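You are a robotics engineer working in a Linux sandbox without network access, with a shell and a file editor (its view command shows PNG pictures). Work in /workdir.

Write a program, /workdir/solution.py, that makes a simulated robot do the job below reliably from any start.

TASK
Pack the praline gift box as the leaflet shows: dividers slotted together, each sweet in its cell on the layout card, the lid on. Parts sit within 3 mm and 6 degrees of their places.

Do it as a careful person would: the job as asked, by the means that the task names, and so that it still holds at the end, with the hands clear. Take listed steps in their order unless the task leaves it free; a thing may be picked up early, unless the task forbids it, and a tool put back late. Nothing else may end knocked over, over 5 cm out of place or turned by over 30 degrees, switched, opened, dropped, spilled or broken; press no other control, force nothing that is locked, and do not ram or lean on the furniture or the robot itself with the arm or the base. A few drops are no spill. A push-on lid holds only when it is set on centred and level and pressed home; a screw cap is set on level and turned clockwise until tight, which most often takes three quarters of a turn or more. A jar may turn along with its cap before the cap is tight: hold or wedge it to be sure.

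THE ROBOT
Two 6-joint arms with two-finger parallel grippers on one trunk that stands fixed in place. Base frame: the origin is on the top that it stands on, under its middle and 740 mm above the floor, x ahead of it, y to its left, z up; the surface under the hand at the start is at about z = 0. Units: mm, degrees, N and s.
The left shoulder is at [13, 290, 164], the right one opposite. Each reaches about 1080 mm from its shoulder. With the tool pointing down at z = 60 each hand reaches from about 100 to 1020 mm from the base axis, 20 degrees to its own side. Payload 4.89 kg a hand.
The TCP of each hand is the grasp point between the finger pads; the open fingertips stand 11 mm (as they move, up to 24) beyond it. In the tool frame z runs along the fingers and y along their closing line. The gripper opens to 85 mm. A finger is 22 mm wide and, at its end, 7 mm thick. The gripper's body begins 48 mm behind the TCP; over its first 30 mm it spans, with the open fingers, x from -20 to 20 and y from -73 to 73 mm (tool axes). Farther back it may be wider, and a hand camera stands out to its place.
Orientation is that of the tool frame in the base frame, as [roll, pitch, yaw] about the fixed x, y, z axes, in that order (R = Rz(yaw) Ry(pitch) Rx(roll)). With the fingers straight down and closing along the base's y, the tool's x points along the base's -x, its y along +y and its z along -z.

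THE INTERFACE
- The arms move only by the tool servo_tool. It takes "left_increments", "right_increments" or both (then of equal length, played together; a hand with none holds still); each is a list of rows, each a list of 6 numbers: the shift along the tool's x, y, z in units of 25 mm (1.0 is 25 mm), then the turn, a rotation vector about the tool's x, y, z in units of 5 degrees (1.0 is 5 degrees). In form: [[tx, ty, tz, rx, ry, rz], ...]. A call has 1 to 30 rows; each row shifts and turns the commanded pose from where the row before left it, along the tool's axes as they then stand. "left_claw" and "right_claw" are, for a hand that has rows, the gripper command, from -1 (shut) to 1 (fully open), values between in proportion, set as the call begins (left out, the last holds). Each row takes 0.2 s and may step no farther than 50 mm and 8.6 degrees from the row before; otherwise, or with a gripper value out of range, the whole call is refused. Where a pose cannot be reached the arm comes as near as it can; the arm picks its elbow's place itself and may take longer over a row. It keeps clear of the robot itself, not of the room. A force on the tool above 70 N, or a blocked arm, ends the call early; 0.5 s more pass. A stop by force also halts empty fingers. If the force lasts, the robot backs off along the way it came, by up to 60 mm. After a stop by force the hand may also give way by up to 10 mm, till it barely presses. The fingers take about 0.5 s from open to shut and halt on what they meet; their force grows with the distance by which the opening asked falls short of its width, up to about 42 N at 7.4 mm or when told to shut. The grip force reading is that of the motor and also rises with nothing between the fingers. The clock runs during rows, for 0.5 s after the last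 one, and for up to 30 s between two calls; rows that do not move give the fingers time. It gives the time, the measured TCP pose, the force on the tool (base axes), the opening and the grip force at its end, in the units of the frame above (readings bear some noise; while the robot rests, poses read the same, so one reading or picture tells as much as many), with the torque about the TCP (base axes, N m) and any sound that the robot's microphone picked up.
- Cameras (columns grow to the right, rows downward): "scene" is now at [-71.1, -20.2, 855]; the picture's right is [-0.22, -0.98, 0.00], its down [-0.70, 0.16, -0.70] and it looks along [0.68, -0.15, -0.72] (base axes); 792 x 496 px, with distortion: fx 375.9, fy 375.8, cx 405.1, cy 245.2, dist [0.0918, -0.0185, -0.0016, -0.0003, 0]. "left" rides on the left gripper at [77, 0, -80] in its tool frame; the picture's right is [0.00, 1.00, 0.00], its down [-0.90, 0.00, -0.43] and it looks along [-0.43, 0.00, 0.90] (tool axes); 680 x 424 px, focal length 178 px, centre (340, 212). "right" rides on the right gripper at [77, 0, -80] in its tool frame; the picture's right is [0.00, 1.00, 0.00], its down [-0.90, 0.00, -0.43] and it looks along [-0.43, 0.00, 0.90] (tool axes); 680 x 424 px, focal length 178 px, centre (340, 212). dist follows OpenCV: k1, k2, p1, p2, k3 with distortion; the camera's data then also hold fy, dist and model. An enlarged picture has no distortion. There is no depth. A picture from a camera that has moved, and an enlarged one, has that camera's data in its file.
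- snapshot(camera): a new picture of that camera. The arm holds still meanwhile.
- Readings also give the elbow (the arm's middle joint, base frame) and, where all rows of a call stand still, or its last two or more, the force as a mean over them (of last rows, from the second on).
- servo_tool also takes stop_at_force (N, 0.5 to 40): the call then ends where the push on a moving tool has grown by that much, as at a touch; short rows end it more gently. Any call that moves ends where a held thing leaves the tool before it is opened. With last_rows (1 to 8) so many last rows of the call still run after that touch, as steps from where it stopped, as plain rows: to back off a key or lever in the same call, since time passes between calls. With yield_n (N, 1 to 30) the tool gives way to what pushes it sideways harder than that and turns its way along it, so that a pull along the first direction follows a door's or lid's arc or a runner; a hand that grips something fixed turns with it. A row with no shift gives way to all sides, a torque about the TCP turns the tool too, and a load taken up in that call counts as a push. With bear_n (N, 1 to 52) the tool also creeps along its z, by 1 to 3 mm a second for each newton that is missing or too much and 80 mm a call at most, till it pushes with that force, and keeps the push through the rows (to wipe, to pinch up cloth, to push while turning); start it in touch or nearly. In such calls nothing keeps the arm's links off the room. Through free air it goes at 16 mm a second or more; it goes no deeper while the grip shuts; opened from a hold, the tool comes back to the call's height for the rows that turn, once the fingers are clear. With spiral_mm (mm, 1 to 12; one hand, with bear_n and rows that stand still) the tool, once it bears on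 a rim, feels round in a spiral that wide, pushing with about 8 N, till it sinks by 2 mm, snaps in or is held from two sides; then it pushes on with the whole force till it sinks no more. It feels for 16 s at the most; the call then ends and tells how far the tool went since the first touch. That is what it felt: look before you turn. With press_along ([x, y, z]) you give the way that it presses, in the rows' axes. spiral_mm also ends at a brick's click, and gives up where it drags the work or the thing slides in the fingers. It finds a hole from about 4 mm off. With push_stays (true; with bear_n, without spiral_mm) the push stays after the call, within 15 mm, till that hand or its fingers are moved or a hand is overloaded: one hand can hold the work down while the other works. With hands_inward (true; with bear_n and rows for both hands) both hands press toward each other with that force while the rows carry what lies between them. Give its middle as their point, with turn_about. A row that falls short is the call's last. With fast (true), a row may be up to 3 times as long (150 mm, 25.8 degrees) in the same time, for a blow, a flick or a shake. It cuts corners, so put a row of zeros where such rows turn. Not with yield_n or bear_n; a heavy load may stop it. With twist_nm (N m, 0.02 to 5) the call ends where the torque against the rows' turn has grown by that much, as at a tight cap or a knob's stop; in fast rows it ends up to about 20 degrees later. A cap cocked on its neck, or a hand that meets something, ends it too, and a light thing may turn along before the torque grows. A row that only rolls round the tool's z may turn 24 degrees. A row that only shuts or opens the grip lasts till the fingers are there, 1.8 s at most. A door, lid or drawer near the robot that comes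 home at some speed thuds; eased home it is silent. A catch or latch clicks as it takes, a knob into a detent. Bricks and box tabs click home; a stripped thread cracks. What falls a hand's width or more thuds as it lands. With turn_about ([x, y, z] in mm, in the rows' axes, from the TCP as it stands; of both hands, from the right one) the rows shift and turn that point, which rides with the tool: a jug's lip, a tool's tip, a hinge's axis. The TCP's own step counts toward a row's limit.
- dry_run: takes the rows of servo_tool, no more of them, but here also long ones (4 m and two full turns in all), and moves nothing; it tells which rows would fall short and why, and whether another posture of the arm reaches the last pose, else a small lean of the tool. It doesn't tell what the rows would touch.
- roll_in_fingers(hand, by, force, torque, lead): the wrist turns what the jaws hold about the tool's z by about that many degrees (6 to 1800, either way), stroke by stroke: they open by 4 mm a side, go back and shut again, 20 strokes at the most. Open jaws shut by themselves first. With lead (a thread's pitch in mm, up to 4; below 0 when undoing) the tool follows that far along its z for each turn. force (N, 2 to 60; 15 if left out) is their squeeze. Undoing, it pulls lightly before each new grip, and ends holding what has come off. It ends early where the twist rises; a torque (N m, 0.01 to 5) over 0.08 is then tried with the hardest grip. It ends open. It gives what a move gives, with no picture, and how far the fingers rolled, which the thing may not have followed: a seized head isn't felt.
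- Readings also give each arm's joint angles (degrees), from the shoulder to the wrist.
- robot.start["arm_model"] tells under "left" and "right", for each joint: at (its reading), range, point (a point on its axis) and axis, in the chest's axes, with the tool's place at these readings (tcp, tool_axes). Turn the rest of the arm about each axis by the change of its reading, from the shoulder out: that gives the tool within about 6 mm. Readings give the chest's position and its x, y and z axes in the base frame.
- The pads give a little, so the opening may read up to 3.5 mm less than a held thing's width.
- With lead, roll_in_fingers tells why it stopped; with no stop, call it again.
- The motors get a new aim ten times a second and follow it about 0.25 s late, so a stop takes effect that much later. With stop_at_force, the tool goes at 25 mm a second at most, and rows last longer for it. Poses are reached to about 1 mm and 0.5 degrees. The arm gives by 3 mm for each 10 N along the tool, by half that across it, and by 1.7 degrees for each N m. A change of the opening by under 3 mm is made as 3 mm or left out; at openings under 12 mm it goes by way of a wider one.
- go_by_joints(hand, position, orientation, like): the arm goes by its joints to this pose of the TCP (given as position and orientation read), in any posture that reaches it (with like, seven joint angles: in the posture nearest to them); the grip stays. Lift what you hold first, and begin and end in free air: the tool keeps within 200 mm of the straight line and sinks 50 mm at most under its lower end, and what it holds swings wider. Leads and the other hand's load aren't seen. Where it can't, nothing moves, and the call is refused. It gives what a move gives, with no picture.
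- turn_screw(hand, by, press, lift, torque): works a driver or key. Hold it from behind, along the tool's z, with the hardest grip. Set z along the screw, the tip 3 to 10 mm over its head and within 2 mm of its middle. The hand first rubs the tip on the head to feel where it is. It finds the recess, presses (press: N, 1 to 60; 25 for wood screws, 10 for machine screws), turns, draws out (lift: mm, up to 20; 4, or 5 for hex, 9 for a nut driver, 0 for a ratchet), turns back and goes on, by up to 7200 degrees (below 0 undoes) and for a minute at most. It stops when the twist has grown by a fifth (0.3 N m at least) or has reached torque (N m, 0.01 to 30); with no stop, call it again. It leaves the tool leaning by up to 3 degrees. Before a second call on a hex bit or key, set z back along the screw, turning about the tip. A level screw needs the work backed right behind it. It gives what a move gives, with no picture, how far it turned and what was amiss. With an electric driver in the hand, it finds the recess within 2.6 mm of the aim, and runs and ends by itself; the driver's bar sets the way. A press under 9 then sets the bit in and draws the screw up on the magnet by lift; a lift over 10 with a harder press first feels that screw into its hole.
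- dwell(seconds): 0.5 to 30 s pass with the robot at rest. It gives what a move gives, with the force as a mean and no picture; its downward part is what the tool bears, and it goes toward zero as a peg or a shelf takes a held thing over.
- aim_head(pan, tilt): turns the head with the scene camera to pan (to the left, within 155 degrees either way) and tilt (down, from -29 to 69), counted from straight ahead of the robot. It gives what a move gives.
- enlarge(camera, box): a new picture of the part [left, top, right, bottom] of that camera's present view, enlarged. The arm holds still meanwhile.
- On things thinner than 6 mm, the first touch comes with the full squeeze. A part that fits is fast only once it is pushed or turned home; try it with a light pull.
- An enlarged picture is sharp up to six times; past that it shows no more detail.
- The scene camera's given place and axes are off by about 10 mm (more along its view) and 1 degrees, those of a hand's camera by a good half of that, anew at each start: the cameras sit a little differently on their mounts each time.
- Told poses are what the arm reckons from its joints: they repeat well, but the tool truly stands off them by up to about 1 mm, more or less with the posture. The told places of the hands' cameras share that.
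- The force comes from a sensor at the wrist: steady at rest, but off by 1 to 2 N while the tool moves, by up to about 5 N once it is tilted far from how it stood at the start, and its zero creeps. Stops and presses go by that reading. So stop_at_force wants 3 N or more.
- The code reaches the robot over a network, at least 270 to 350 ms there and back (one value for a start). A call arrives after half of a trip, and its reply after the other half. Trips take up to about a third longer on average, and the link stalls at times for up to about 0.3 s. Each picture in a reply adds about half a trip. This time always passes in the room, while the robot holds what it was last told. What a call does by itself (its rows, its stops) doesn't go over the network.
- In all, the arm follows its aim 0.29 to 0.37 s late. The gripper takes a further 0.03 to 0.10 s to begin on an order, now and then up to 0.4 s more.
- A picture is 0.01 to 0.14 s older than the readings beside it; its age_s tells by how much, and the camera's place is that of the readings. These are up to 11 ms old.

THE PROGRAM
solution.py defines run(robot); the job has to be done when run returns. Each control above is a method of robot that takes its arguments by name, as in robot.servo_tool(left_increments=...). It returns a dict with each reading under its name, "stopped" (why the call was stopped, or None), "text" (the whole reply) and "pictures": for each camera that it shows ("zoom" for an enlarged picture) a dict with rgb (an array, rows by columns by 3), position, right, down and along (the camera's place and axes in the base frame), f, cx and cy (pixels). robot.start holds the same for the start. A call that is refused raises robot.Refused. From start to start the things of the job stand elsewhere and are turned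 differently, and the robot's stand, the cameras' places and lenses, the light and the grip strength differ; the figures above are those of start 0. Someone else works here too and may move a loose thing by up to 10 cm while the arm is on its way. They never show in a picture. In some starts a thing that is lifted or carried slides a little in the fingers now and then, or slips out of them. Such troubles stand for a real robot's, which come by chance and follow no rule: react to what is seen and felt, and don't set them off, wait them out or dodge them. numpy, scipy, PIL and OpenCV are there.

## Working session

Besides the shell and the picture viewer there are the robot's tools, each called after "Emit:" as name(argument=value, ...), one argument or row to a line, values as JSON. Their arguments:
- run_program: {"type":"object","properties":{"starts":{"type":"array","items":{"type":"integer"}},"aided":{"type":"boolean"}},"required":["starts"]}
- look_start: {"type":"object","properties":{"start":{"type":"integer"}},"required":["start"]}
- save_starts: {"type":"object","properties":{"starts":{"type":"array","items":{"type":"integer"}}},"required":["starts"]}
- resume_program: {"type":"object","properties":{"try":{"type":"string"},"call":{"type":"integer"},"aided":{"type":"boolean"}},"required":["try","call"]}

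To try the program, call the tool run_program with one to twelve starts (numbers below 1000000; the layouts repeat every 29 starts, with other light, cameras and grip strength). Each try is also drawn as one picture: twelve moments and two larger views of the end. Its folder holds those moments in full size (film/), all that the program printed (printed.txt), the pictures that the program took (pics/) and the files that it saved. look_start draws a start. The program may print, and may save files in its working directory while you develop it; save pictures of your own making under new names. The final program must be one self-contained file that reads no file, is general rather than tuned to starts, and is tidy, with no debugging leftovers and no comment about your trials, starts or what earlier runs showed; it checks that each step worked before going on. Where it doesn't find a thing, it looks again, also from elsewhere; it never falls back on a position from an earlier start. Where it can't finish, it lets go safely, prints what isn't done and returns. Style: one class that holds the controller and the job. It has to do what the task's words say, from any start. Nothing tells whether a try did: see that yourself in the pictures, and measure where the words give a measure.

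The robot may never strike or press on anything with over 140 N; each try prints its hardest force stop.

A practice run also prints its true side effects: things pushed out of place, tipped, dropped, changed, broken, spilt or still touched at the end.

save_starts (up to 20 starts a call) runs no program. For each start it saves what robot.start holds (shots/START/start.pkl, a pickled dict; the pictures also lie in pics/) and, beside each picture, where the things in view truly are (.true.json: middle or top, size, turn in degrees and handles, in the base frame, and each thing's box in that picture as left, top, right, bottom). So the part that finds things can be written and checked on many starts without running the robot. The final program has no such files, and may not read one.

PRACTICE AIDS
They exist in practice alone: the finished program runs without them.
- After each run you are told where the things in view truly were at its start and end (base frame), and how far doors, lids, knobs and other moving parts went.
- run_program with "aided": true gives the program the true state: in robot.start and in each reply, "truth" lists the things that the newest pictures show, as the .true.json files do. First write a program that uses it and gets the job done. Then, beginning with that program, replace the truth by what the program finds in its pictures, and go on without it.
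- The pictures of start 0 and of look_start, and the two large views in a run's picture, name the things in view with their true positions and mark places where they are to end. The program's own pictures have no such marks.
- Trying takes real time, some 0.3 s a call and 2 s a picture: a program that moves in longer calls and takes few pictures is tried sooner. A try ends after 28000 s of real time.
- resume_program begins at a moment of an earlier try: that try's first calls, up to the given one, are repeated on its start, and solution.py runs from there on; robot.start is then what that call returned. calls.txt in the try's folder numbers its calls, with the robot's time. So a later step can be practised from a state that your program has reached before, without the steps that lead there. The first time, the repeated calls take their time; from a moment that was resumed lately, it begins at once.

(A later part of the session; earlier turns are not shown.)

```bash
cd /workdir && cat src/a_geom.py
```

```text
"""Packs the praline gift box: dividers, sweets and lid, by one arm and its hand camera.

Lengths are in mm, angles in degrees, forces in N. A pose is a 4 x 4 matrix in the base frame;
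a thing's own frame lies in the middle of its foot, with x along its length.
"""
from itertools import product
from types import SimpleNamespace as Bag

import cv2
import numpy as np
from numpy.linalg import inv, norm
from scipy.optimize import linear_sum_assignment
from scipy.spatial import ConvexHull, KDTree
from scipy.spatial.transform import Rotation

# ---------------------------------------------------------------- geometry

UP = np.array([0., 0., 1.])
X, Y, Z, ROLL, PITCH, YAW = np.eye(6)


def turn(vector):
    return Rotation.from_rotvec(vector, degrees=True).as_matrix()


def frame(position=(0, 0, 0), rotation=np.eye(3)):
    pose = np.eye(4)
    pose[:3, :3], pose[:3, 3] = rotation, position
    return pose


def flat(x, y, z, yaw=0):
    return frame((x, y, z), turn([0, 0, yaw]))


def raised(pose, height):
    return frame(height * UP) @ pose


def twist(six):
    """The pose made of a shift and a rotation vector."""
    return frame(six[:3], turn(six[3:]))


def offset(start, end):
    """Shift and rotation vector that lead from one pose to another, in the first one's axes."""
    step = inv(start) @ end
    return np.r_[step[:3, 3], Rotation.from_matrix(step[:3, :3]).as_rotvec(degrees=True)]


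def apply(pose, points):
    return np.asarray(points, float) @ pose[:3, :3].T + pose[:3, 3]


def unit(vectors):
    return vectors / np.maximum(norm(vectors, axis=-1, keepdims=True), 1e-9)


def dot(a, b):
    return (a * b).sum(-1)


def wrap(angle, period=360):
    return (angle + period / 2) % period - period / 2


def bearing(vector):
    return np.degrees(np.arctan2(vector[1], vector[0]))


def yaw_of(pose):
    return bearing(pose[:, 0])


def slant(pose):
    return np.degrees(np.arccos(np.clip(pose[2, 2], -1, 1)))


def level(pose):
    return flat(*pose[:3, 3], yaw_of(pose))


# ---------------------------------------------------------------- the arm

SIDES = {'left': -1, 'right': 1}
UPPER_ARM, FOREARM, WRIST_OFFSET, WRIST_LINK, TOOL_LENGTH = 425, 392, 134, 100, 242
LEAST_SPAN = 155        # from shoulder to wrist, with the elbow folded
FINGERTIP = 23.8        # how far the nearly shut fingers reach beyond the TCP
PAD_HALF_WIDTH = 11
FULL_GAP = 85
POINT_DOWN = frame(rotation=np.diag([1., -1., -1.]))
CAMERA = frame((77, 0, -80), turn([0, -25.43, 0]) @ turn([0, 0, 90]))       # in the tool frame, as designed


def shoulder(hand):
    return np.array([60., -420. * SIDES[hand], 164.])


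def hold(x, y, z, yaw, tilt=0):
    """The tool pose with its fingertips over (x, y) and their lowest edge at the height z."""
    tips = flat(x, y, z + PAD_HALF_WIDTH * abs(np.sin(np.radians(tilt))), yaw)
    return tips @ POINT_DOWN @ frame(rotation=turn([0, tilt, 0])) @ frame((0, 0, -FINGERTIP))


def press(yaw, tilt):
    """The tool pose that leans out along the yaw, with the lowest edge of its fingertips in the origin."""
    return flat(0, 0, 0, yaw) @ POINT_DOWN @ frame(rotation=turn([0, tilt, 0])) @ frame((PAD_HALF_WIDTH, 0, -FINGERTIP))


def posture(hand, poses):
    """Joint centres, heading and wrist roll of the arm, elbow up, for an array of tool poses."""
    base, tool = shoulder(hand), poses[:, :3, 2]
    flange = poses[:, :3, 3] - TOOL_LENGTH * tool
    x, y = (flange - base)[:, :2].T
    radius = np.hypot(x, y)
    heading = np.arctan2(y, x) - SIDES[hand] * np.arcsin(np.minimum(WRIST_OFFSET / radius, 1))
    ahead = np.c_[np.cos(heading), np.sin(heading), 0 * heading]
    across = np.cross(UP, ahead)
    link = unit(np.cross(tool, across))
    wrist = flange - WRIST_LINK * link
    far, high = dot(wrist - base, ahead), wrist[:, 2] - base[2]
    span = np.hypot(far, high)
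    bend = (UPPER_ARM ** 2 + span ** 2 - FOREARM ** 2) / (2 * UPPER_ARM * span)
    pitch = (np.arctan2(high, far) + np.arccos(bend.clip(-1, 1)))[:, None]
    back = -poses[:, :3, 0]
    roll = np.degrees(np.arctan2(dot(np.cross(link, back), tool), dot(link, back)))
    slack = np.min([UPPER_ARM + FOREARM - 8 - span, span - LEAST_SPAN, radius - WRIST_OFFSET - 40,
                    3 * (170 - abs(roll))], axis=0)
    return Bag(base=base + 0 * wrist, elbow=base + UPPER_ARM * (np.cos(pitch) * ahead + np.sin(pitch) * UP),
               wrist=wrist, flange=flange, link=link, inward=SIDES[hand] * across,
               heading=np.degrees(heading), roll=roll, slack=slack)


def limbs(hand, poses):
    """Centres and radii of balls that make up the arm at each tool pose, from the shoulder out."""
    arm = posture(hand, poses)
    inward, forearm_end = arm.inward, arm.wrist - WRIST_OFFSET * arm.inward

    def tool(x, y, z):
        return poses[:, :3] @ np.array([x, y, z, 1.])

    cones = [*[(arm.base + k * inward, arm.elbow + k * inward, 58, 58, 20) for k in (175, 85)],
             *[(arm.elbow + k * inward, forearm_end + k * inward, 56, 42, 18) for k in (-15, 50)],
             (forearm_end - 20 * inward, arm.wrist, 47, 47, 8),
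             (arm.wrist - 20 * arm.link, arm.flange, 47, 47, 7),
             (tool(0, 0, -TOOL_LENGTH - 20), tool(0, 0, -105), 47, 42, 8),
             (tool(0, -52, -45), tool(0, 52, -45), 24, 24, 8),
             (tool(30, 0, -100), tool(75, 0, -90), 24, 24, 4)]
    return (np.hstack([np.linspace(start, end, count, axis=1) for start, end, _, _, count in cones]),
            np.hstack([np.linspace(*cone[2:]) for cone in cones]))


def upper_arm(hand, pose):
    """Points round the upper arm, as far off as the robot keeps its other arm."""
    centres, radii = limbs(hand, pose[None])
    around = (radii[0] + 15) * unit(np.array(list(product((-1, 0, 1), repeat=3))))
    return np.vstack([centre + around for centre in centres[0, :20:2]])


def clearance(hand, poses, obstacles):
    """For each tool pose, the room that the arm keeps from its limits, the table and the obstacle points."""
    poses = np.array(poses)
    centres, radii = limbs(hand, poses)
    distances = np.minimum(KDTree(obstacles).query(centres, distance_upper_bound=110)[0], centres[..., 2] - 10)
    return np.minimum((distances - radii).min(1), posture(hand, poses).slack)


def finger_room(pose, gap, obstacles):
    """The room that the fingers keep from the obstacle points."""
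    x, y, z = apply(inv(pose), obstacles).T
    thickness = np.where(z > FINGERTIP - 7, 7, 13)
    outside = np.c_[abs(x) - PAD_HALF_WIDTH, abs(y) - gap / 2 - thickness, z - FINGERTIP]
    return norm(outside.clip(0), axis=1).min(initial=99)


def sweep(hand, start, end, pace):
    """Tool poses along the straight way, turning the way round that the wrist allows."""
    leans, yaws = [], []
    for pose in (start, end):
        lean = unit(np.cross(-UP, pose[:3, 2])) * np.degrees(np.arccos(min(-pose[2, 2], 1)))
        leans.append(lean)
        yaws.append(yaw_of(turn(-lean) @ pose[:3, :3]))
    arm = posture(hand, np.array([start, end]))
    rough = wrap(arm.heading[1] - arm.heading[0]) - (arm.roll[1] - arm.roll[0])
    spin, tip = rough + wrap(yaws[1] - yaws[0] - rough), leans[1] - leans[0]
    shift = end[:3, 3] - start[:3, 3]
    count = int(np.ceil(max(norm(shift) / pace, (abs(spin) + norm(tip)) / 8, 1) - 1e-6))
    return [frame(start[:3, 3] + k * shift, turn(leans[0] + k * tip)) @ flat(0, 0, 0, yaws[0] + k * spin) @ POINT_DOWN
            for k in np.arange(1, count + 1) / count]
```

```bash
cd /workdir && cat src/b_vision.py
```

```text
# ---------------------------------------------------------------- shapes

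UNKNOWN = (np.nan,) * 3     # the colour of a part that only hides others


def solid(points, colour):
    """A convex part: its face planes, and its edges with the two faces that meet there."""
    hull = ConvexHull(points)
    planes, face = np.unique(hull.equations.round(5), axis=0, return_inverse=True)
    edges, sides = [], []
    for i, (corners, neighbours) in enumerate(zip(hull.simplices, hull.neighbors)):
        for k, j in enumerate(neighbours):
            if i < j and planes[face[i], :3] @ planes[face[j], :3] < 0.9999:
                edges.append(hull.points[np.delete(corners, k)])
                sides.append((face[i], face[j]))
    return Bag(points=hull.points, planes=planes, edges=np.array(edges), sides=np.array(sides), colour=colour)


def block(xs, ys, zs, colour):
    return solid(list(product(xs, ys, zs)), colour)


def slab(length, width, top, colour, bottom=0):
    return block((-length / 2, length / 2), (-width / 2, width / 2), (bottom, top), colour)


def lathe(profile, colour, sides=24):
    """A part that is turned round z from (radius, height) pairs."""
    angles = np.arange(sides) * 2 * np.pi / sides
    return solid([(r * np.cos(a), r * np.sin(a), z) for r, z in profile for a in angles], colour)


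def moved(pose, parts):
    return [solid(apply(pose, part.points), part.colour) for part in parts]


def cast(eye, rays, bodies, ground):
    """Depth and shaded colour of what each ray meets among the bodies, which are (parts, pose) pairs."""
    depth, colour = np.full(len(rays), np.inf), np.tile(np.array(ground, float), (len(rays), 1))
    for parts, pose in bodies:
        origin, directions = apply(inv(pose), eye), rays @ pose[:3, :3]
        for part in parts:
            rate = directions @ part.planes[:, :3].T
            rate[abs(rate) < 1e-9] = 1e-9
            crossing = -(part.planes[:, :3] @ origin + part.planes[:, 3]) / rate
            entry = np.where(rate < 0, crossing, -np.inf)
            near = entry.max(1)
            hit = (near > 0) & (near < depth) & (near < np.where(rate > 0, crossing, np.inf).min(1))
            light = 0.62 + 0.38 * part.planes[entry[hit].argmax(1), :3] @ pose[2, :3]
            depth[hit], colour[hit] = near[hit], np.outer(light, part.colour)
    return depth, colour


def skin(parts, ground, margin, count=6000):
    """Points and colours that a thing and the ground round it show from above."""
    corners = np.vstack([part.points for part in parts])
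    spots = np.random.default_rng(0).uniform(corners.min(0) - margin, corners.max(0) + margin, (count, 3))
    eye = 1e5 * UP
    rays = spots * [1, 1, 0] - eye
    depth, colours = cast(eye, rays, [(parts, np.eye(4))], ground)
    return eye + rays * np.minimum(depth, 1)[:, None], colours


# ---------------------------------------------------------------- pictures

def tones(rgb):
    """Brightness and two colour ratios; edges are measured in these."""
    r, g, b = np.moveaxis(np.asarray(rgb, np.float32), -1, 0)
    grey = (r + g + b) / 3
    return np.stack([grey, 0.6 * (r - g) / (grey + 0.06), 0.6 * ((r + g) / 2 - b) / (grey + 0.06)], -1)


def shades(rgb):
    """Logarithmic brightness and colour, whose differences don't change with exposure or colour cast."""
    r, g, b = np.moveaxis(np.log(np.asarray(rgb, np.float32) + 0.07), -1, 0)
    return np.stack([(r + g + b) / 3, 1.5 * (r - g), 1.3 * ((r + g) / 2 - b)], -1)


def view_of(picture, mount=np.eye(4)):
    axes = Rotation.from_matrix(np.c_[picture['right'], picture['down'], picture['along']])
    told = frame(picture['position'], axes.as_matrix())
    rgb = cv2.GaussianBlur(picture['rgb'].astype(np.float32), (0, 0), 0.7)
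    return Bag(told=told, pose=told @ mount, fingers=[], size=np.array(rgb.shape[1::-1]),
               tones=tones(rgb / np.percentile(rgb.mean(-1), 85)), shades=shades(rgb / 255),
               focal=np.array([picture['f'], picture.get('fy', picture['f'])]),
               centre=np.array([picture['cx'], picture['cy']]) - 0.5, distortion=picture.get('dist'))


def project(view, points, pose=None):
    local = apply(inv(view.pose if pose is None else pose), points)
    x, y = np.moveaxis(local[..., :2] / np.maximum(local[..., 2:], 1e-3), -1, 0)
    if view.distortion is not None:
        k1, k2, p1, p2, k3 = view.distortion
        r = np.minimum(x * x + y * y, 3)
        gain = 1 + r * (k1 + r * (k2 + r * k3))
        x, y = x * gain + 2 * p1 * x * y + p2 * (r + 2 * x * x), y * gain + 2 * p2 * x * y + p1 * (r + 2 * y * y)
    return np.stack([x, y], -1) * view.focal + view.centre


def inside(view, pixels):
    return ((pixels > 2) & (pixels < view.size - 3)).all(-1)


def sample(image, pixels):
    """The image's values at a two-dimensional array of pixels."""
    return cv2.remap(image, pixels.astype(np.float32), None, cv2.INTER_LINEAR, borderMode=cv2.BORDER_REPLICATE)


# ---------------------------------------------------------------- finding a thing by its colours

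def marks_of(parts, ground, margin, count=140):
    """Points of every colour that a thing and the ground round it show from above; rare colours get a fair share."""
    points, colours = skin(parts, ground, margin)
    _, hues, areas = np.unique(unit(colours).round(3), axis=0, return_inverse=True, return_counts=True)
    shares = (count * areas ** 0.4 / (areas ** 0.4).sum()).astype(int)
    return np.vstack([points[hues.ravel() == hue][:share] for hue, share in enumerate(shares)])


def expected_shades(thing, pose, eye, bodies):
    """What the eye should see of the bodies at the thing's marks, blurred by the step of the search."""
    jitter = np.array(list(product((-0.7, 0, 0.7), (-0.7, 0, 0.7), (0,)))) * thing.step
    rays = apply(pose, thing.marks + jitter[:, None]).reshape(-1, 3) - eye
    return shades(cast(eye, rays, bodies, thing.ground)[1]).reshape(len(jitter), -1, 3).mean(0)


def blurred_shades(view, thing, point):
    pixels_per_step = thing.step * view.focal[0] / norm(point - view.pose[:3, 3])
    return cv2.GaussianBlur(view.shades, (0, 0), 0.5 * pixels_per_step)


def scan(view, thing, centre, reach, yaws):
    """How well the thing's look from above agrees with the view, for each yaw and each place of a grid."""
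    step, image = thing.step, blurred_shades(view, thing, centre)
    half, border = int(np.ceil(reach / step)), int(norm(thing.marks[:, :2], axis=1).max() / step) + 1
    axis = np.arange(-half - border, half + border + 1) * step
    grid = centre + np.stack(np.meshgrid(axis, axis, 0, indexing='ij'), -1)[:, :, 0]
    heights, backdrop, layers = np.round(thing.marks[:, 2] / step) * step, np.median(image, axis=(0, 1)), {}
    for height in set(heights):
        pixels = project(view, grid + height * UP)
        layer = (sample(image, pixels) - backdrop) * inside(view, pixels)[..., None]
        layers[height] = np.stack([*np.moveaxis(layer, -1, 0), dot(layer, layer)])
    expected = expected_shades(thing, np.eye(4), 1e5 * UP, [(thing.looks, np.eye(4))])
    span, scores = 2 * half + 1, []
    expected -= expected.mean(0)
    for yaw in yaws:
        cells = np.round(apply(flat(0, 0, 0, yaw), thing.marks)[:, :2] / step).astype(int) + border
        sums, agreed = np.zeros((4, span, span), np.float32), np.zeros((3, span, span), np.float32)
        for (i, j), height, shade in zip(cells, heights, expected):
            seen = layers[height][:, i:i + span, j:j + span]
            sums += seen
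            agreed += seen[:3] * shade[:, None, None]
        spread = sums[3] - (sums[:3] ** 2).sum(0) / len(cells)
        scores.append(2 * agreed.sum(0) / (spread + (expected ** 2).sum()))
    return np.array(scores), grid[border:-border, border:-border]


def in_sight(view, points, others):
    eye = view.pose[:3, 3]
    return (cast(eye, points - eye, [*others, *view.fingers], UNKNOWN)[0] > 1) & inside(view, project(view, points))


def compare(view, thing, pose, others=()):
    """The pose near the given one at which the thing looks most like the view, and that likeness, up to 1."""
    eye, shown = view.pose[:3, 3], in_sight(view, apply(pose, thing.marks) + 8 * UP, others)
    if shown.mean() < 0.3:
        return Bag(pose=pose, likeness=0)
    image = blurred_shades(view, thing, pose[:3, 3])
    for size in (1, 0.5, 0.25):
        without = expected_shades(thing, pose, eye, others)[shown]
        expected = expected_shades(thing, pose, eye, [(thing.looks, pose), *others])[shown] - without
        shifts = np.linspace(-2, 2, 5) * size * thing.step
        yaws = np.degrees(shifts / thing.radius) if thing.period > 1 else [0]
        poses = [pose @ flat(x, y, 0, yaw) for x, y, yaw in product(shifts, shifts, yaws)]
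        seen = sample(image, project(view, np.array([apply(near, thing.marks[shown]) for near in poses]))) - without
        seen, expected = seen - seen.mean(1, keepdims=True), expected - expected.mean(0)
        scores = 2 * (seen * expected).sum((1, 2)) / (seen ** 2 + expected ** 2 + 1e-4).sum((1, 2))
        pose = poses[scores.argmax()]
    return Bag(pose=pose, likeness=scores.max() * min(1, 0.2 + shown.mean()))


def search(view, thing, centre, reach, taken=(), others=(), count=8):
    """The thing's likeliest poses within reach of the centre, away from the points that other things take."""
    stride = np.degrees(2 * thing.step / thing.radius)
    yaws = np.linspace(0, thing.period, int(np.ceil(thing.period / stride)), endpoint=False)
    scores, grid = scan(view, thing, centre, reach, yaws)
    if len(taken):
        scores[:, KDTree(taken[:, :2]).query(grid[..., :2])[0] < 10] = -1
    found = []
    while len(found) < 8 * count and sum(candidate.likeness > 0 for candidate in found) < count:
        k, i, j = np.unravel_index(scores.argmax(), scores.shape)
        found.append(compare(view, thing, flat(*grid[i, j], yaws[k]), others))
        alike = (abs(wrap(yaws - yaws[k], thing.period)) < 3 * stride) | (found[-1].likeness == 0)
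        scores[alike[:, None, None] & (norm(grid - grid[i, j], axis=2) < 5 * thing.step)] = -1
    return sorted(found, key=lambda candidate: -candidate.likeness)


# ---------------------------------------------------------------- measuring a thing by its edges

def outline(view, parts, pose, others, ground, spacing=2.):
    """Points on the edges that a thing should show in the view, with the change of tone across each.

    That change is given twice, as what lies behind the edge may be lit or in shadow.
    """
    eye = view.pose[:3, 3]
    local_eye, points, directions = apply(inv(pose), eye), [], []
    for part in parts:
        facing = (part.planes[:, :3] @ local_eye + part.planes[:, 3] > 0)[part.sides]
        normals = part.planes[part.sides, :3]
        crease = facing.all(1) & (dot(normals[:, 0], normals[:, 1]) < 0.75)
        for start, end in part.edges[(facing[:, 0] != facing[:, 1]) | crease]:
            count = int(np.clip(round(norm(end - start) / spacing), 3 if len(part.edges) <= 12 else 1, 40))
            points.append(start + (np.arange(count)[:, None] + 0.5) / count * (end - start))
            directions.append(np.tile(unit(end - start), (count, 1)))
    points, directions = np.vstack(points), np.vstack(directions) @ pose[:3, :3].T
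    world = apply(pose, points)
    aside = 0.25 * unit(np.cross(world - eye, directions))
    bodies = [(parts, pose), *others, *view.fingers]
    (depth_a, colour_a), (depth_b, colour_b) = (cast(eye, world + s * aside - eye, bodies, ground) for s in (1, -1))
    pixels = project(view, world)
    along = project(view, world + 0.1 * directions) - pixels
    normal = unit(along[:, ::-1] * [1, -1])
    across = dot(project(view, world + aside) - pixels, normal)
    behind = np.where(depth_a > depth_b, 1, 0)[:, None]
    contrast = np.stack([tones(colour_a * light ** behind) - tones(colour_b * light ** (1 - behind))
                         for light in (1, 0.5)], 2)
    unhidden = (1 - np.maximum(depth_a, depth_b)) * norm(world - eye, axis=1) < 1
    strength = norm(contrast, axis=1, keepdims=True)
    keep = inside(view, pixels) & unhidden & (strength[:, 0, 0] > 0.08) & (norm(along, axis=1) > 0.1 * abs(across))
    return Bag(view=view, points=points[keep], pixels=pixels[keep], contrast=(contrast / strength.clip(0.1))[keep],
               normal=(normal * np.sign(across)[:, None])[keep], scale=abs(across[keep]) / 0.25)


def responses(edges, reach, steps):
    """Pixel offsets across each edge point, and how strongly the expected change of tone shows there."""
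    offsets = np.linspace(-reach, reach, steps) * edges.scale[:, None]
    normal = edges.normal[:, None]
    pixels = edges.pixels[:, None] + offsets[..., None] * normal
    across = normal * np.maximum(0.8, offsets[:, 1] - offsets[:, 0])[:, None, None]
    along = normal[..., ::-1] * [1, -1] * np.minimum(0.5 * edges.scale, 2.5)[:, None, None]
    change = sum(s * sample(edges.view.tones, pixels + k * along + s * across) for k in (-1, 0, 1) for s in (1, -1))
    return offsets, (change / 3 @ edges.contrast).max(2) * inside(edges.view, pixels)


def match(edges, reach):
    """Notes for each edge point where the picture shows it, and how clearly."""
    offsets, response = responses(edges, reach + 0.3, 41)
    middle = response[:, 1:-1]
    peaks = middle * ((middle >= response[:, :-2]) & (middle > response[:, 2:]))
    nearness = np.exp(-0.5 * (offsets[:, 1:-1] / edges.scale[:, None] / reach) ** 2)
    rows, best = np.arange(len(peaks)), (peaks * nearness).argmax(1)
    a, b, c = (response[rows, best + k] for k in range(3))
    fraction = np.clip((a - c) / np.minimum(2 * (a - 2 * b + c), -1e-6), -0.5, 0.5)
    shift = offsets[rows, best + 1] + fraction * (offsets[:, 1] - offsets[:, 0])
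    edges.found = edges.pixels + shift[:, None] * edges.normal
    edges.weight = np.clip((peaks[rows, best] - 0.015) / 0.06, 0, 1)
    return edges


def misfit(edges, pose, camera=None):
    """By how many mm the thing's edges at this pose miss those that were matched."""
    return dot(project(edges.view, apply(pose, edges.points), camera) - edges.found, edges.normal) / edges.scale


def vote(edges, pose, moves, spans, grain=0.8):
    """The pose, within the spans of the given moves, at which most edge points meet an edge of the picture."""
    edges.found = edges.pixels
    slopes = np.stack([misfit(edges, pose @ twist(0.01 * move)) / 0.01 for move in moves], 1)
    strides = grain / np.maximum(np.percentile(abs(slopes), 90, axis=0), 0.05)
    axes = [np.linspace(-span, span, 2 * int(np.ceil(span / stride)) + 1) for span, stride in zip(spans, strides)]
    grid = np.stack(np.meshgrid(*axes), -1).reshape(-1, len(axes)).astype(np.float32)
    reach = (abs(slopes) @ spans).max() + grain
    steps = 2 * int(2 * reach / grain) + 1
    support = cv2.dilate(np.tanh(responses(edges, reach, steps)[1] / 0.12).astype(np.float32), np.ones((1, 2)))
    score = np.zeros(len(grid), np.float32)
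    for slope, row in zip((slopes * (steps - 1) / 2 / reach).astype(np.float32), support):
        score += row[(grid @ slope + (steps + 1) / 2).astype(np.int32).clip(0, steps - 1)]
    return pose @ twist(grid[score.argmax()] @ moves)


def solve(residuals, weights, count, scale, rounds=4):
    """Least squares in which residuals far beyond the scale count for little."""
    x = np.zeros(count)
    for _ in range(rounds):
        r = residuals(x)
        slopes = np.stack([(residuals(x + 0.01 * e) - r) / 0.01 for e in np.eye(count)], 1)
        w = weights / (1 + (r / scale) ** 2) ** 2
        x -= np.linalg.solve(slopes.T @ (slopes * w[:, None]) + 0.01 * np.eye(count), slopes.T @ (w * r) + 0.01 * x)
    return x


def support_of(edges, pose):
    """The share of the edges that the picture shows, of those across the thing or those along it, whichever is less."""
    error = misfit(edges, pose)
    shown = (edges.weight > 0.3) & (abs(error) < 0.3 + 0.7 / edges.scale)
    telling = [(misfit(edges, pose @ frame(step)) - error) ** 2 + 1e-6 for step in np.eye(3)[:2]]
    return min(np.average(shown, weights=weights) for weights in telling)


def adjust(outlines, pose, moves, scale):
    """The pose, reached by the given moves, that brings the edges closest to where they were matched."""
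    weights = np.concatenate([edges.weight for edges in outlines])
    steps = solve(lambda x: np.concatenate([misfit(edges, pose @ twist(x @ moves)) for edges in outlines]),
                  weights, len(moves), scale)
    return pose @ twist(steps @ moves)


def fit(views, parts, pose, moves, spans, others, ground):
    """Fits a thing's edges to the views by the given moves, after a vote over the spans of the first ones."""
    if spans:
        edges = outline(views[0], parts, pose, others, ground, 3.)
        if len(edges.points) > 8:
            pose = vote(edges, pose, moves[:len(spans)], np.array(spans, float))
    for reach in (1.2, 0.8, 0.5):
        outlines = [outline(view, parts, pose, others, ground) for view in views]
        if min(len(edges.points) for edges in outlines) < 8:
            return Bag(pose=pose, support=0, outlines=[])
        pose = adjust([match(edges, reach) for edges in outlines], pose, moves, reach)
    return Bag(pose=pose, support=np.mean([support_of(edges, pose) for edges in outlines]), outlines=outlines)


def triangulate(views, parts, pose, moves, spans, others, ground):
    """Fits a thing that may stand at any height and slant: to each view by itself, and then to all."""
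    singles = [fit([view], parts, pose, moves[:5], spans, others, ground) for view in views]
    outlines = [edges for single in singles for edges in single.outlines]
    if len(outlines) < len(views):
        return Bag(pose=pose, support=0)
    for scale in (20, 2):
        pose = adjust(outlines, pose, moves, scale)
    return fit(views, parts, pose, moves, None, others, ground)
```

```bash
cd /workdir && cat src/c_models.py
```

```text
# ---------------------------------------------------------------- the things of the job

MARBLE, PAPER, CREAM, SHADED = (.8, .79, .78), (.8, .8, .84), (1, .97, .89), (.75, .72, .64)
TAN, ORANGE, GOLD, FOIL = (.85, .75, .57), (.87, .48, .27), (.9, .73, .33), (.62, .44, .08)
WINE, SLATE, BROWN, DARK = (.42, .22, .31), (.29, .3, .32), (.48, .28, .19), (.2, .14, .13)
PINK, GREEN, BLUE = (.85, .4, .56), (.45, .64, .27), (.3, .39, .76)

MAT_TOP, BOARD_TOP, RACK_SLOT, RACK_TOP = 2, 3, 5, 11   # over the table
FLOOR, DIVIDER_TOP = 4, 24                              # over the box's foot
GUIDES, CROSSINGS = (18, -24), (-21, 21)                # where long and short dividers stand in the box
LID_HALF, LID_TOP = np.array([68.35, 65.35]), 33
LID_TRAIL = 130                                         # the less, the faster a pulled lid swings round
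SHORT_MIDDLE, BAR_ROW = 13.5, -43.6
CELLS = [(x, y) for y in (39, -3) for x in (-42, 0, 42)]
SHEET = frame(rotation=turn([60, 0, 0]))                # the leaflet and the card lean back
DISCS = [(x, y, 1) for y in (148, 87) for x in (-66.7, 0, 66.7)]
LAYOUT = {'dark praline': DARK, 'white praline': CREAM, 'raspberry praline': PINK,
          'pistachio praline': GREEN, 'foiled praline': GOLD, 'blueberry praline': BLUE}
DOME = [(12.2, 0), (13.4, 9), (13.5, 13), (12.8, 17), (11, 21), (8, 23.6), (3, 25)]
DRUM = [(13.5, 0), (13.5, 22.6), (12.2, 24)]


class Thing(Bag):
    __eq__ = object.__eq__


def thing_of(name, parts, ground, period, step, foot=0, margin=6, trim=(), marks=(), sure=0.72, key=None,
             standpoints=(0,), leans=range(-20, 21, 10), **more):
    """A thing not yet found, which looks alike every period degrees and is searched for on a grid of this step.

    The edges of its parts are measured; its trim has no sharp shape and only helps to recognise it.
    Its key parts tell which way round it stands.
    """
    looks = [*parts, *trim]
    rims = [np.linspace(start, end, int(norm(end - start) / 10) + 2)
            for part in looks for start, end in part.edges if norm(end - start) > 15]
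    body = np.vstack([*rims, skin(looks, ground, 0, 120)[0]])
    return Thing(name=name, parts=parts, looks=looks, key=key, ground=ground, period=period, step=step, foot=foot,
                 marks=np.vstack([marks_of(looks, ground, margin), *marks]), sure=sure, pose=None, home=None,
                 standpoints=standpoints, leans=leans,
                 body=body, radius=norm(body[:, :2], axis=1).max(), height=body[:, 2].max(), **more)


def grips_of(thing):
    """The ways to hold a thing, as rows of x, height, yaw and lean, and as tool poses in its frame."""
    options = np.array([(*grip, lean) for grip in thing.grips for lean in thing.leans])
    return options, np.array([hold(x, 0, *more) for x, *more in options])


def rounded(length, width, top, radius, colour):
    corners = [(sx * (length / 2 - radius + radius * inset * np.cos(a)),
                sy * (width / 2 - radius + radius * inset * np.sin(a)), z)
               for sx, sy, a in product((-1, 1), (-1, 1), np.radians([0, 45, 90]))
               for inset, z in ((1, 0), (1, top - radius), (0.7, top - 0.3 * radius), (0.1, top))]
    return solid(corners, colour)


def bead(colour):
    return lathe([(4.9, 23.5), (4.8, 24.4), (4, 25.4), (2.2, 26)], colour, 10)


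def ring(radius, top, colour, inner_colour):
    return [lathe([(r, top - 0.6), (r, top + 0.01 * k)], tint, 16)
            for k, (r, tint) in enumerate([(radius, colour), (radius - 1.5, inner_colour)])]


def the_mat():
    parts = [slab(225, 200, MAT_TOP - 0.1, ORANGE), slab(205, 180, MAT_TOP, TAN)]
    return thing_of('mat', parts, MARBLE, 180, 5, margin=12, sure=0.5)


def the_box():
    parts = [slab(138, 132, FLOOR - 0.1, WINE), slab(127, 121, FLOOR, SHADED, 2)]
    guides = []
    for side in (-1, 1):
        parts += [block((-65, 65), (59 * side, 62 * side), (2, 18), CREAM),
                  block((62 * side, 65 * side), (-60, 60), (2, 18), CREAM)]
        guides += [block((58 * side, 63 * side), (y + 1.4 * k, y + 4.4 * k), (2, 17), GOLD)
                   for y in GUIDES for k in (-1, 1)]
    rim = [slab(146, 140, 0.5, (.6, .52, .4)), slab(96, 90, FLOOR + 0.1, CREAM)]
    return thing_of('box', parts + guides, TAN, 180, 3, MAT_TOP, 10, rim, sure=0.5, key=guides)


def the_rack():
    return thing_of('rack', [slab(150, 180, RACK_TOP, SLATE)], MARBLE, 180, 5, margin=12)


def divider(long, place):
    """Long dividers have their notches up, short ones down and towards one end."""
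    half, notches = (61.5, CROSSINGS) if long else (45, [y - SHORT_MIDDLE for y in GUIDES[::-1]])
    back, middle, bevel, mouth = (0, 10, 18, 20) if long else (20, 10, 2, 0)
    parts = [block((-half, half), (-1, 1), (back, middle), GOLD)]
    for start, end in zip([-half - 1.35, *notches], [*notches, half + 1.35]):
        teeth = [(x, y, z) for z, gap in (((back + middle) / 2, 1.35), (bevel, 1.35), (mouth, 2.45)) for y in (-1, 1)
                 for x in (start + (gap if start > -half else 1.35), end - (gap if end < half else 1.35))]
        parts.append(solid(teeth, GOLD))
    holes = [block((x - 1.35, x + 1.35), (-1.1, 1.1), (6, 10), DARK) for x in notches]
    grips = [0] if long else [np.mean(notches), np.mean(notches) + 42]
    tips = [(side * x, 0, 19) for side in (-1, 1) for x in half + np.linspace(-14, 14, 40)]
    return thing_of(('long' if long else 'short') + ' divider', parts, SLATE, 180, 1.5, RACK_SLOT, 5, (), tips, 0.55,
                    place=place, symmetry=180 if long else 360, key=None if long else holes, width=2, soft=False, standpoints=(-75, 75),
                    grips=[(x, 10, yaw) for x in grips for yaw in (0, 180)])


def sweet(name, parts, symmetry, width, grip_height, grip_yaws=range(0, 360, 30)):
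    """A sweet; a round one has no symmetry angle."""
    return thing_of(name, parts, TAN, symmetry or 1, 2, BOARD_TOP, 8, sure=0.62, place=None, symmetry=symmetry,
                    width=width, soft=True, standpoints=(-45, 45),
                    grips=[(0, grip_height, yaw) for yaw in grip_yaws])


def the_pralines():
    return [sweet('raspberry praline', [lathe(DOME, PINK)], None, 27, 10),
            sweet('pistachio praline', [lathe(DRUM, GREEN), *ring(7.7, 24.5, DARK, GREEN)], None, 27, 13),
            sweet('blueberry praline', [lathe(DRUM, BLUE, 8), bead(CREAM)], 45, 27, 13, np.arange(22.5, 360, 45)),
            sweet('dark praline', [lathe(DOME, DARK), *ring(8.9, 23.8, BROWN, DARK)], None, 27, 10),
            sweet('foiled praline', [lathe(DOME, FOIL)], None, 27, 10),
            sweet('white praline', [rounded(23, 23, 23.8, 2.7, CREAM), bead(DARK)], 90, 23, 13, range(0, 360, 90))]


def the_bar():
    stripes = [part for x in range(-40, 41, 10)
               for part in moved(flat(x, 0, 0, -22), [slab(1.6, 15.6, 24.4, CREAM, 23)])]
    return sweet('marzipan bar', [rounded(99.6, 19.4, 23.8, 3.3, BROWN), *stripes], 180, 20.4, 13, (0, 180))


def the_lid():
    parts = [slab(*2 * LID_HALF, LID_TOP, WINE), slab(137, 16, 33.15, GOLD), slab(16, 131, 33.15, GOLD)]
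    bow = [rounded(68, 19, 50, 4, (.8, .64, .27))]
    return thing_of('lid', parts, MARBLE, 180, 4, margin=12, trim=bow, place=flat(0, 0, FLOOR), symmetry=180,
                    width=20, soft=False, standpoints=(-60, 60), leans=range(-45, 46, 5),
                    grips=[(x, 36, yaw) for x in (0, -13, 13, -25, 25) for yaw in (0, 180)])


def sheet(name, width, height, prints):
    """A leaning sheet with its frame in the middle of its lower edge, and dark patches printed on it."""
    parts = [block((-width / 2, width / 2), (0, height), (-2, 0), PAPER)]
    parts += [block((x - a, x + a), (y - b, y + b), (0, 0.1 + 0.01 * k), colour)
              for k, (x, y, a, b, colour) in enumerate(prints)]
    return thing_of(name, moved(SHEET, parts), MARBLE, 360, 6, margin=0, sure=0.65)


def the_leaflet():
    lids = [(136, 46, 34, 34, WINE), (0, 52, 34, 31, WINE), (-134, 42, 22, 20, WINE), (130, 128, 22, 6, DARK)]
    ribbons = [(136, 46, 34, 4, GOLD), (136, 46, 4, 34, GOLD), (0, 56, 34, 4, GOLD), (0, 52, 4, 31, GOLD)]
    return sheet('leaflet', 420, 306, lids + ribbons)


def the_card():
    discs = [(x, y, 16, 16, colour) for (x, y, _), colour in zip(DISCS, LAYOUT.values())]
    return sheet('layout card', 220, 206, [(0, 30, 80, 13, BROWN), (0, 188, 95, 6, (.5, .5, .53)), *discs])


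def gripper(gap):
    """What the fingers hide from the hand camera at this opening, in the tool frame."""
    tip, parts = FINGERTIP - 13 * (max(gap - 20, 0) / 65) ** 2, []
    for side in (-1, 1):
        pad, knuckle = side * (gap / 2 + np.array([-0.5, 9])), side * (gap / 2 + np.array([0, 17]))
        parts += [block((-12, 12), pad, (tip - 40, tip + 1), UNKNOWN),
                  solid([*product((-15, 15), knuckle, [tip - 8]), *product((-22, 22), (0, 75 * side), [-60])], UNKNOWN)]
    return parts
```

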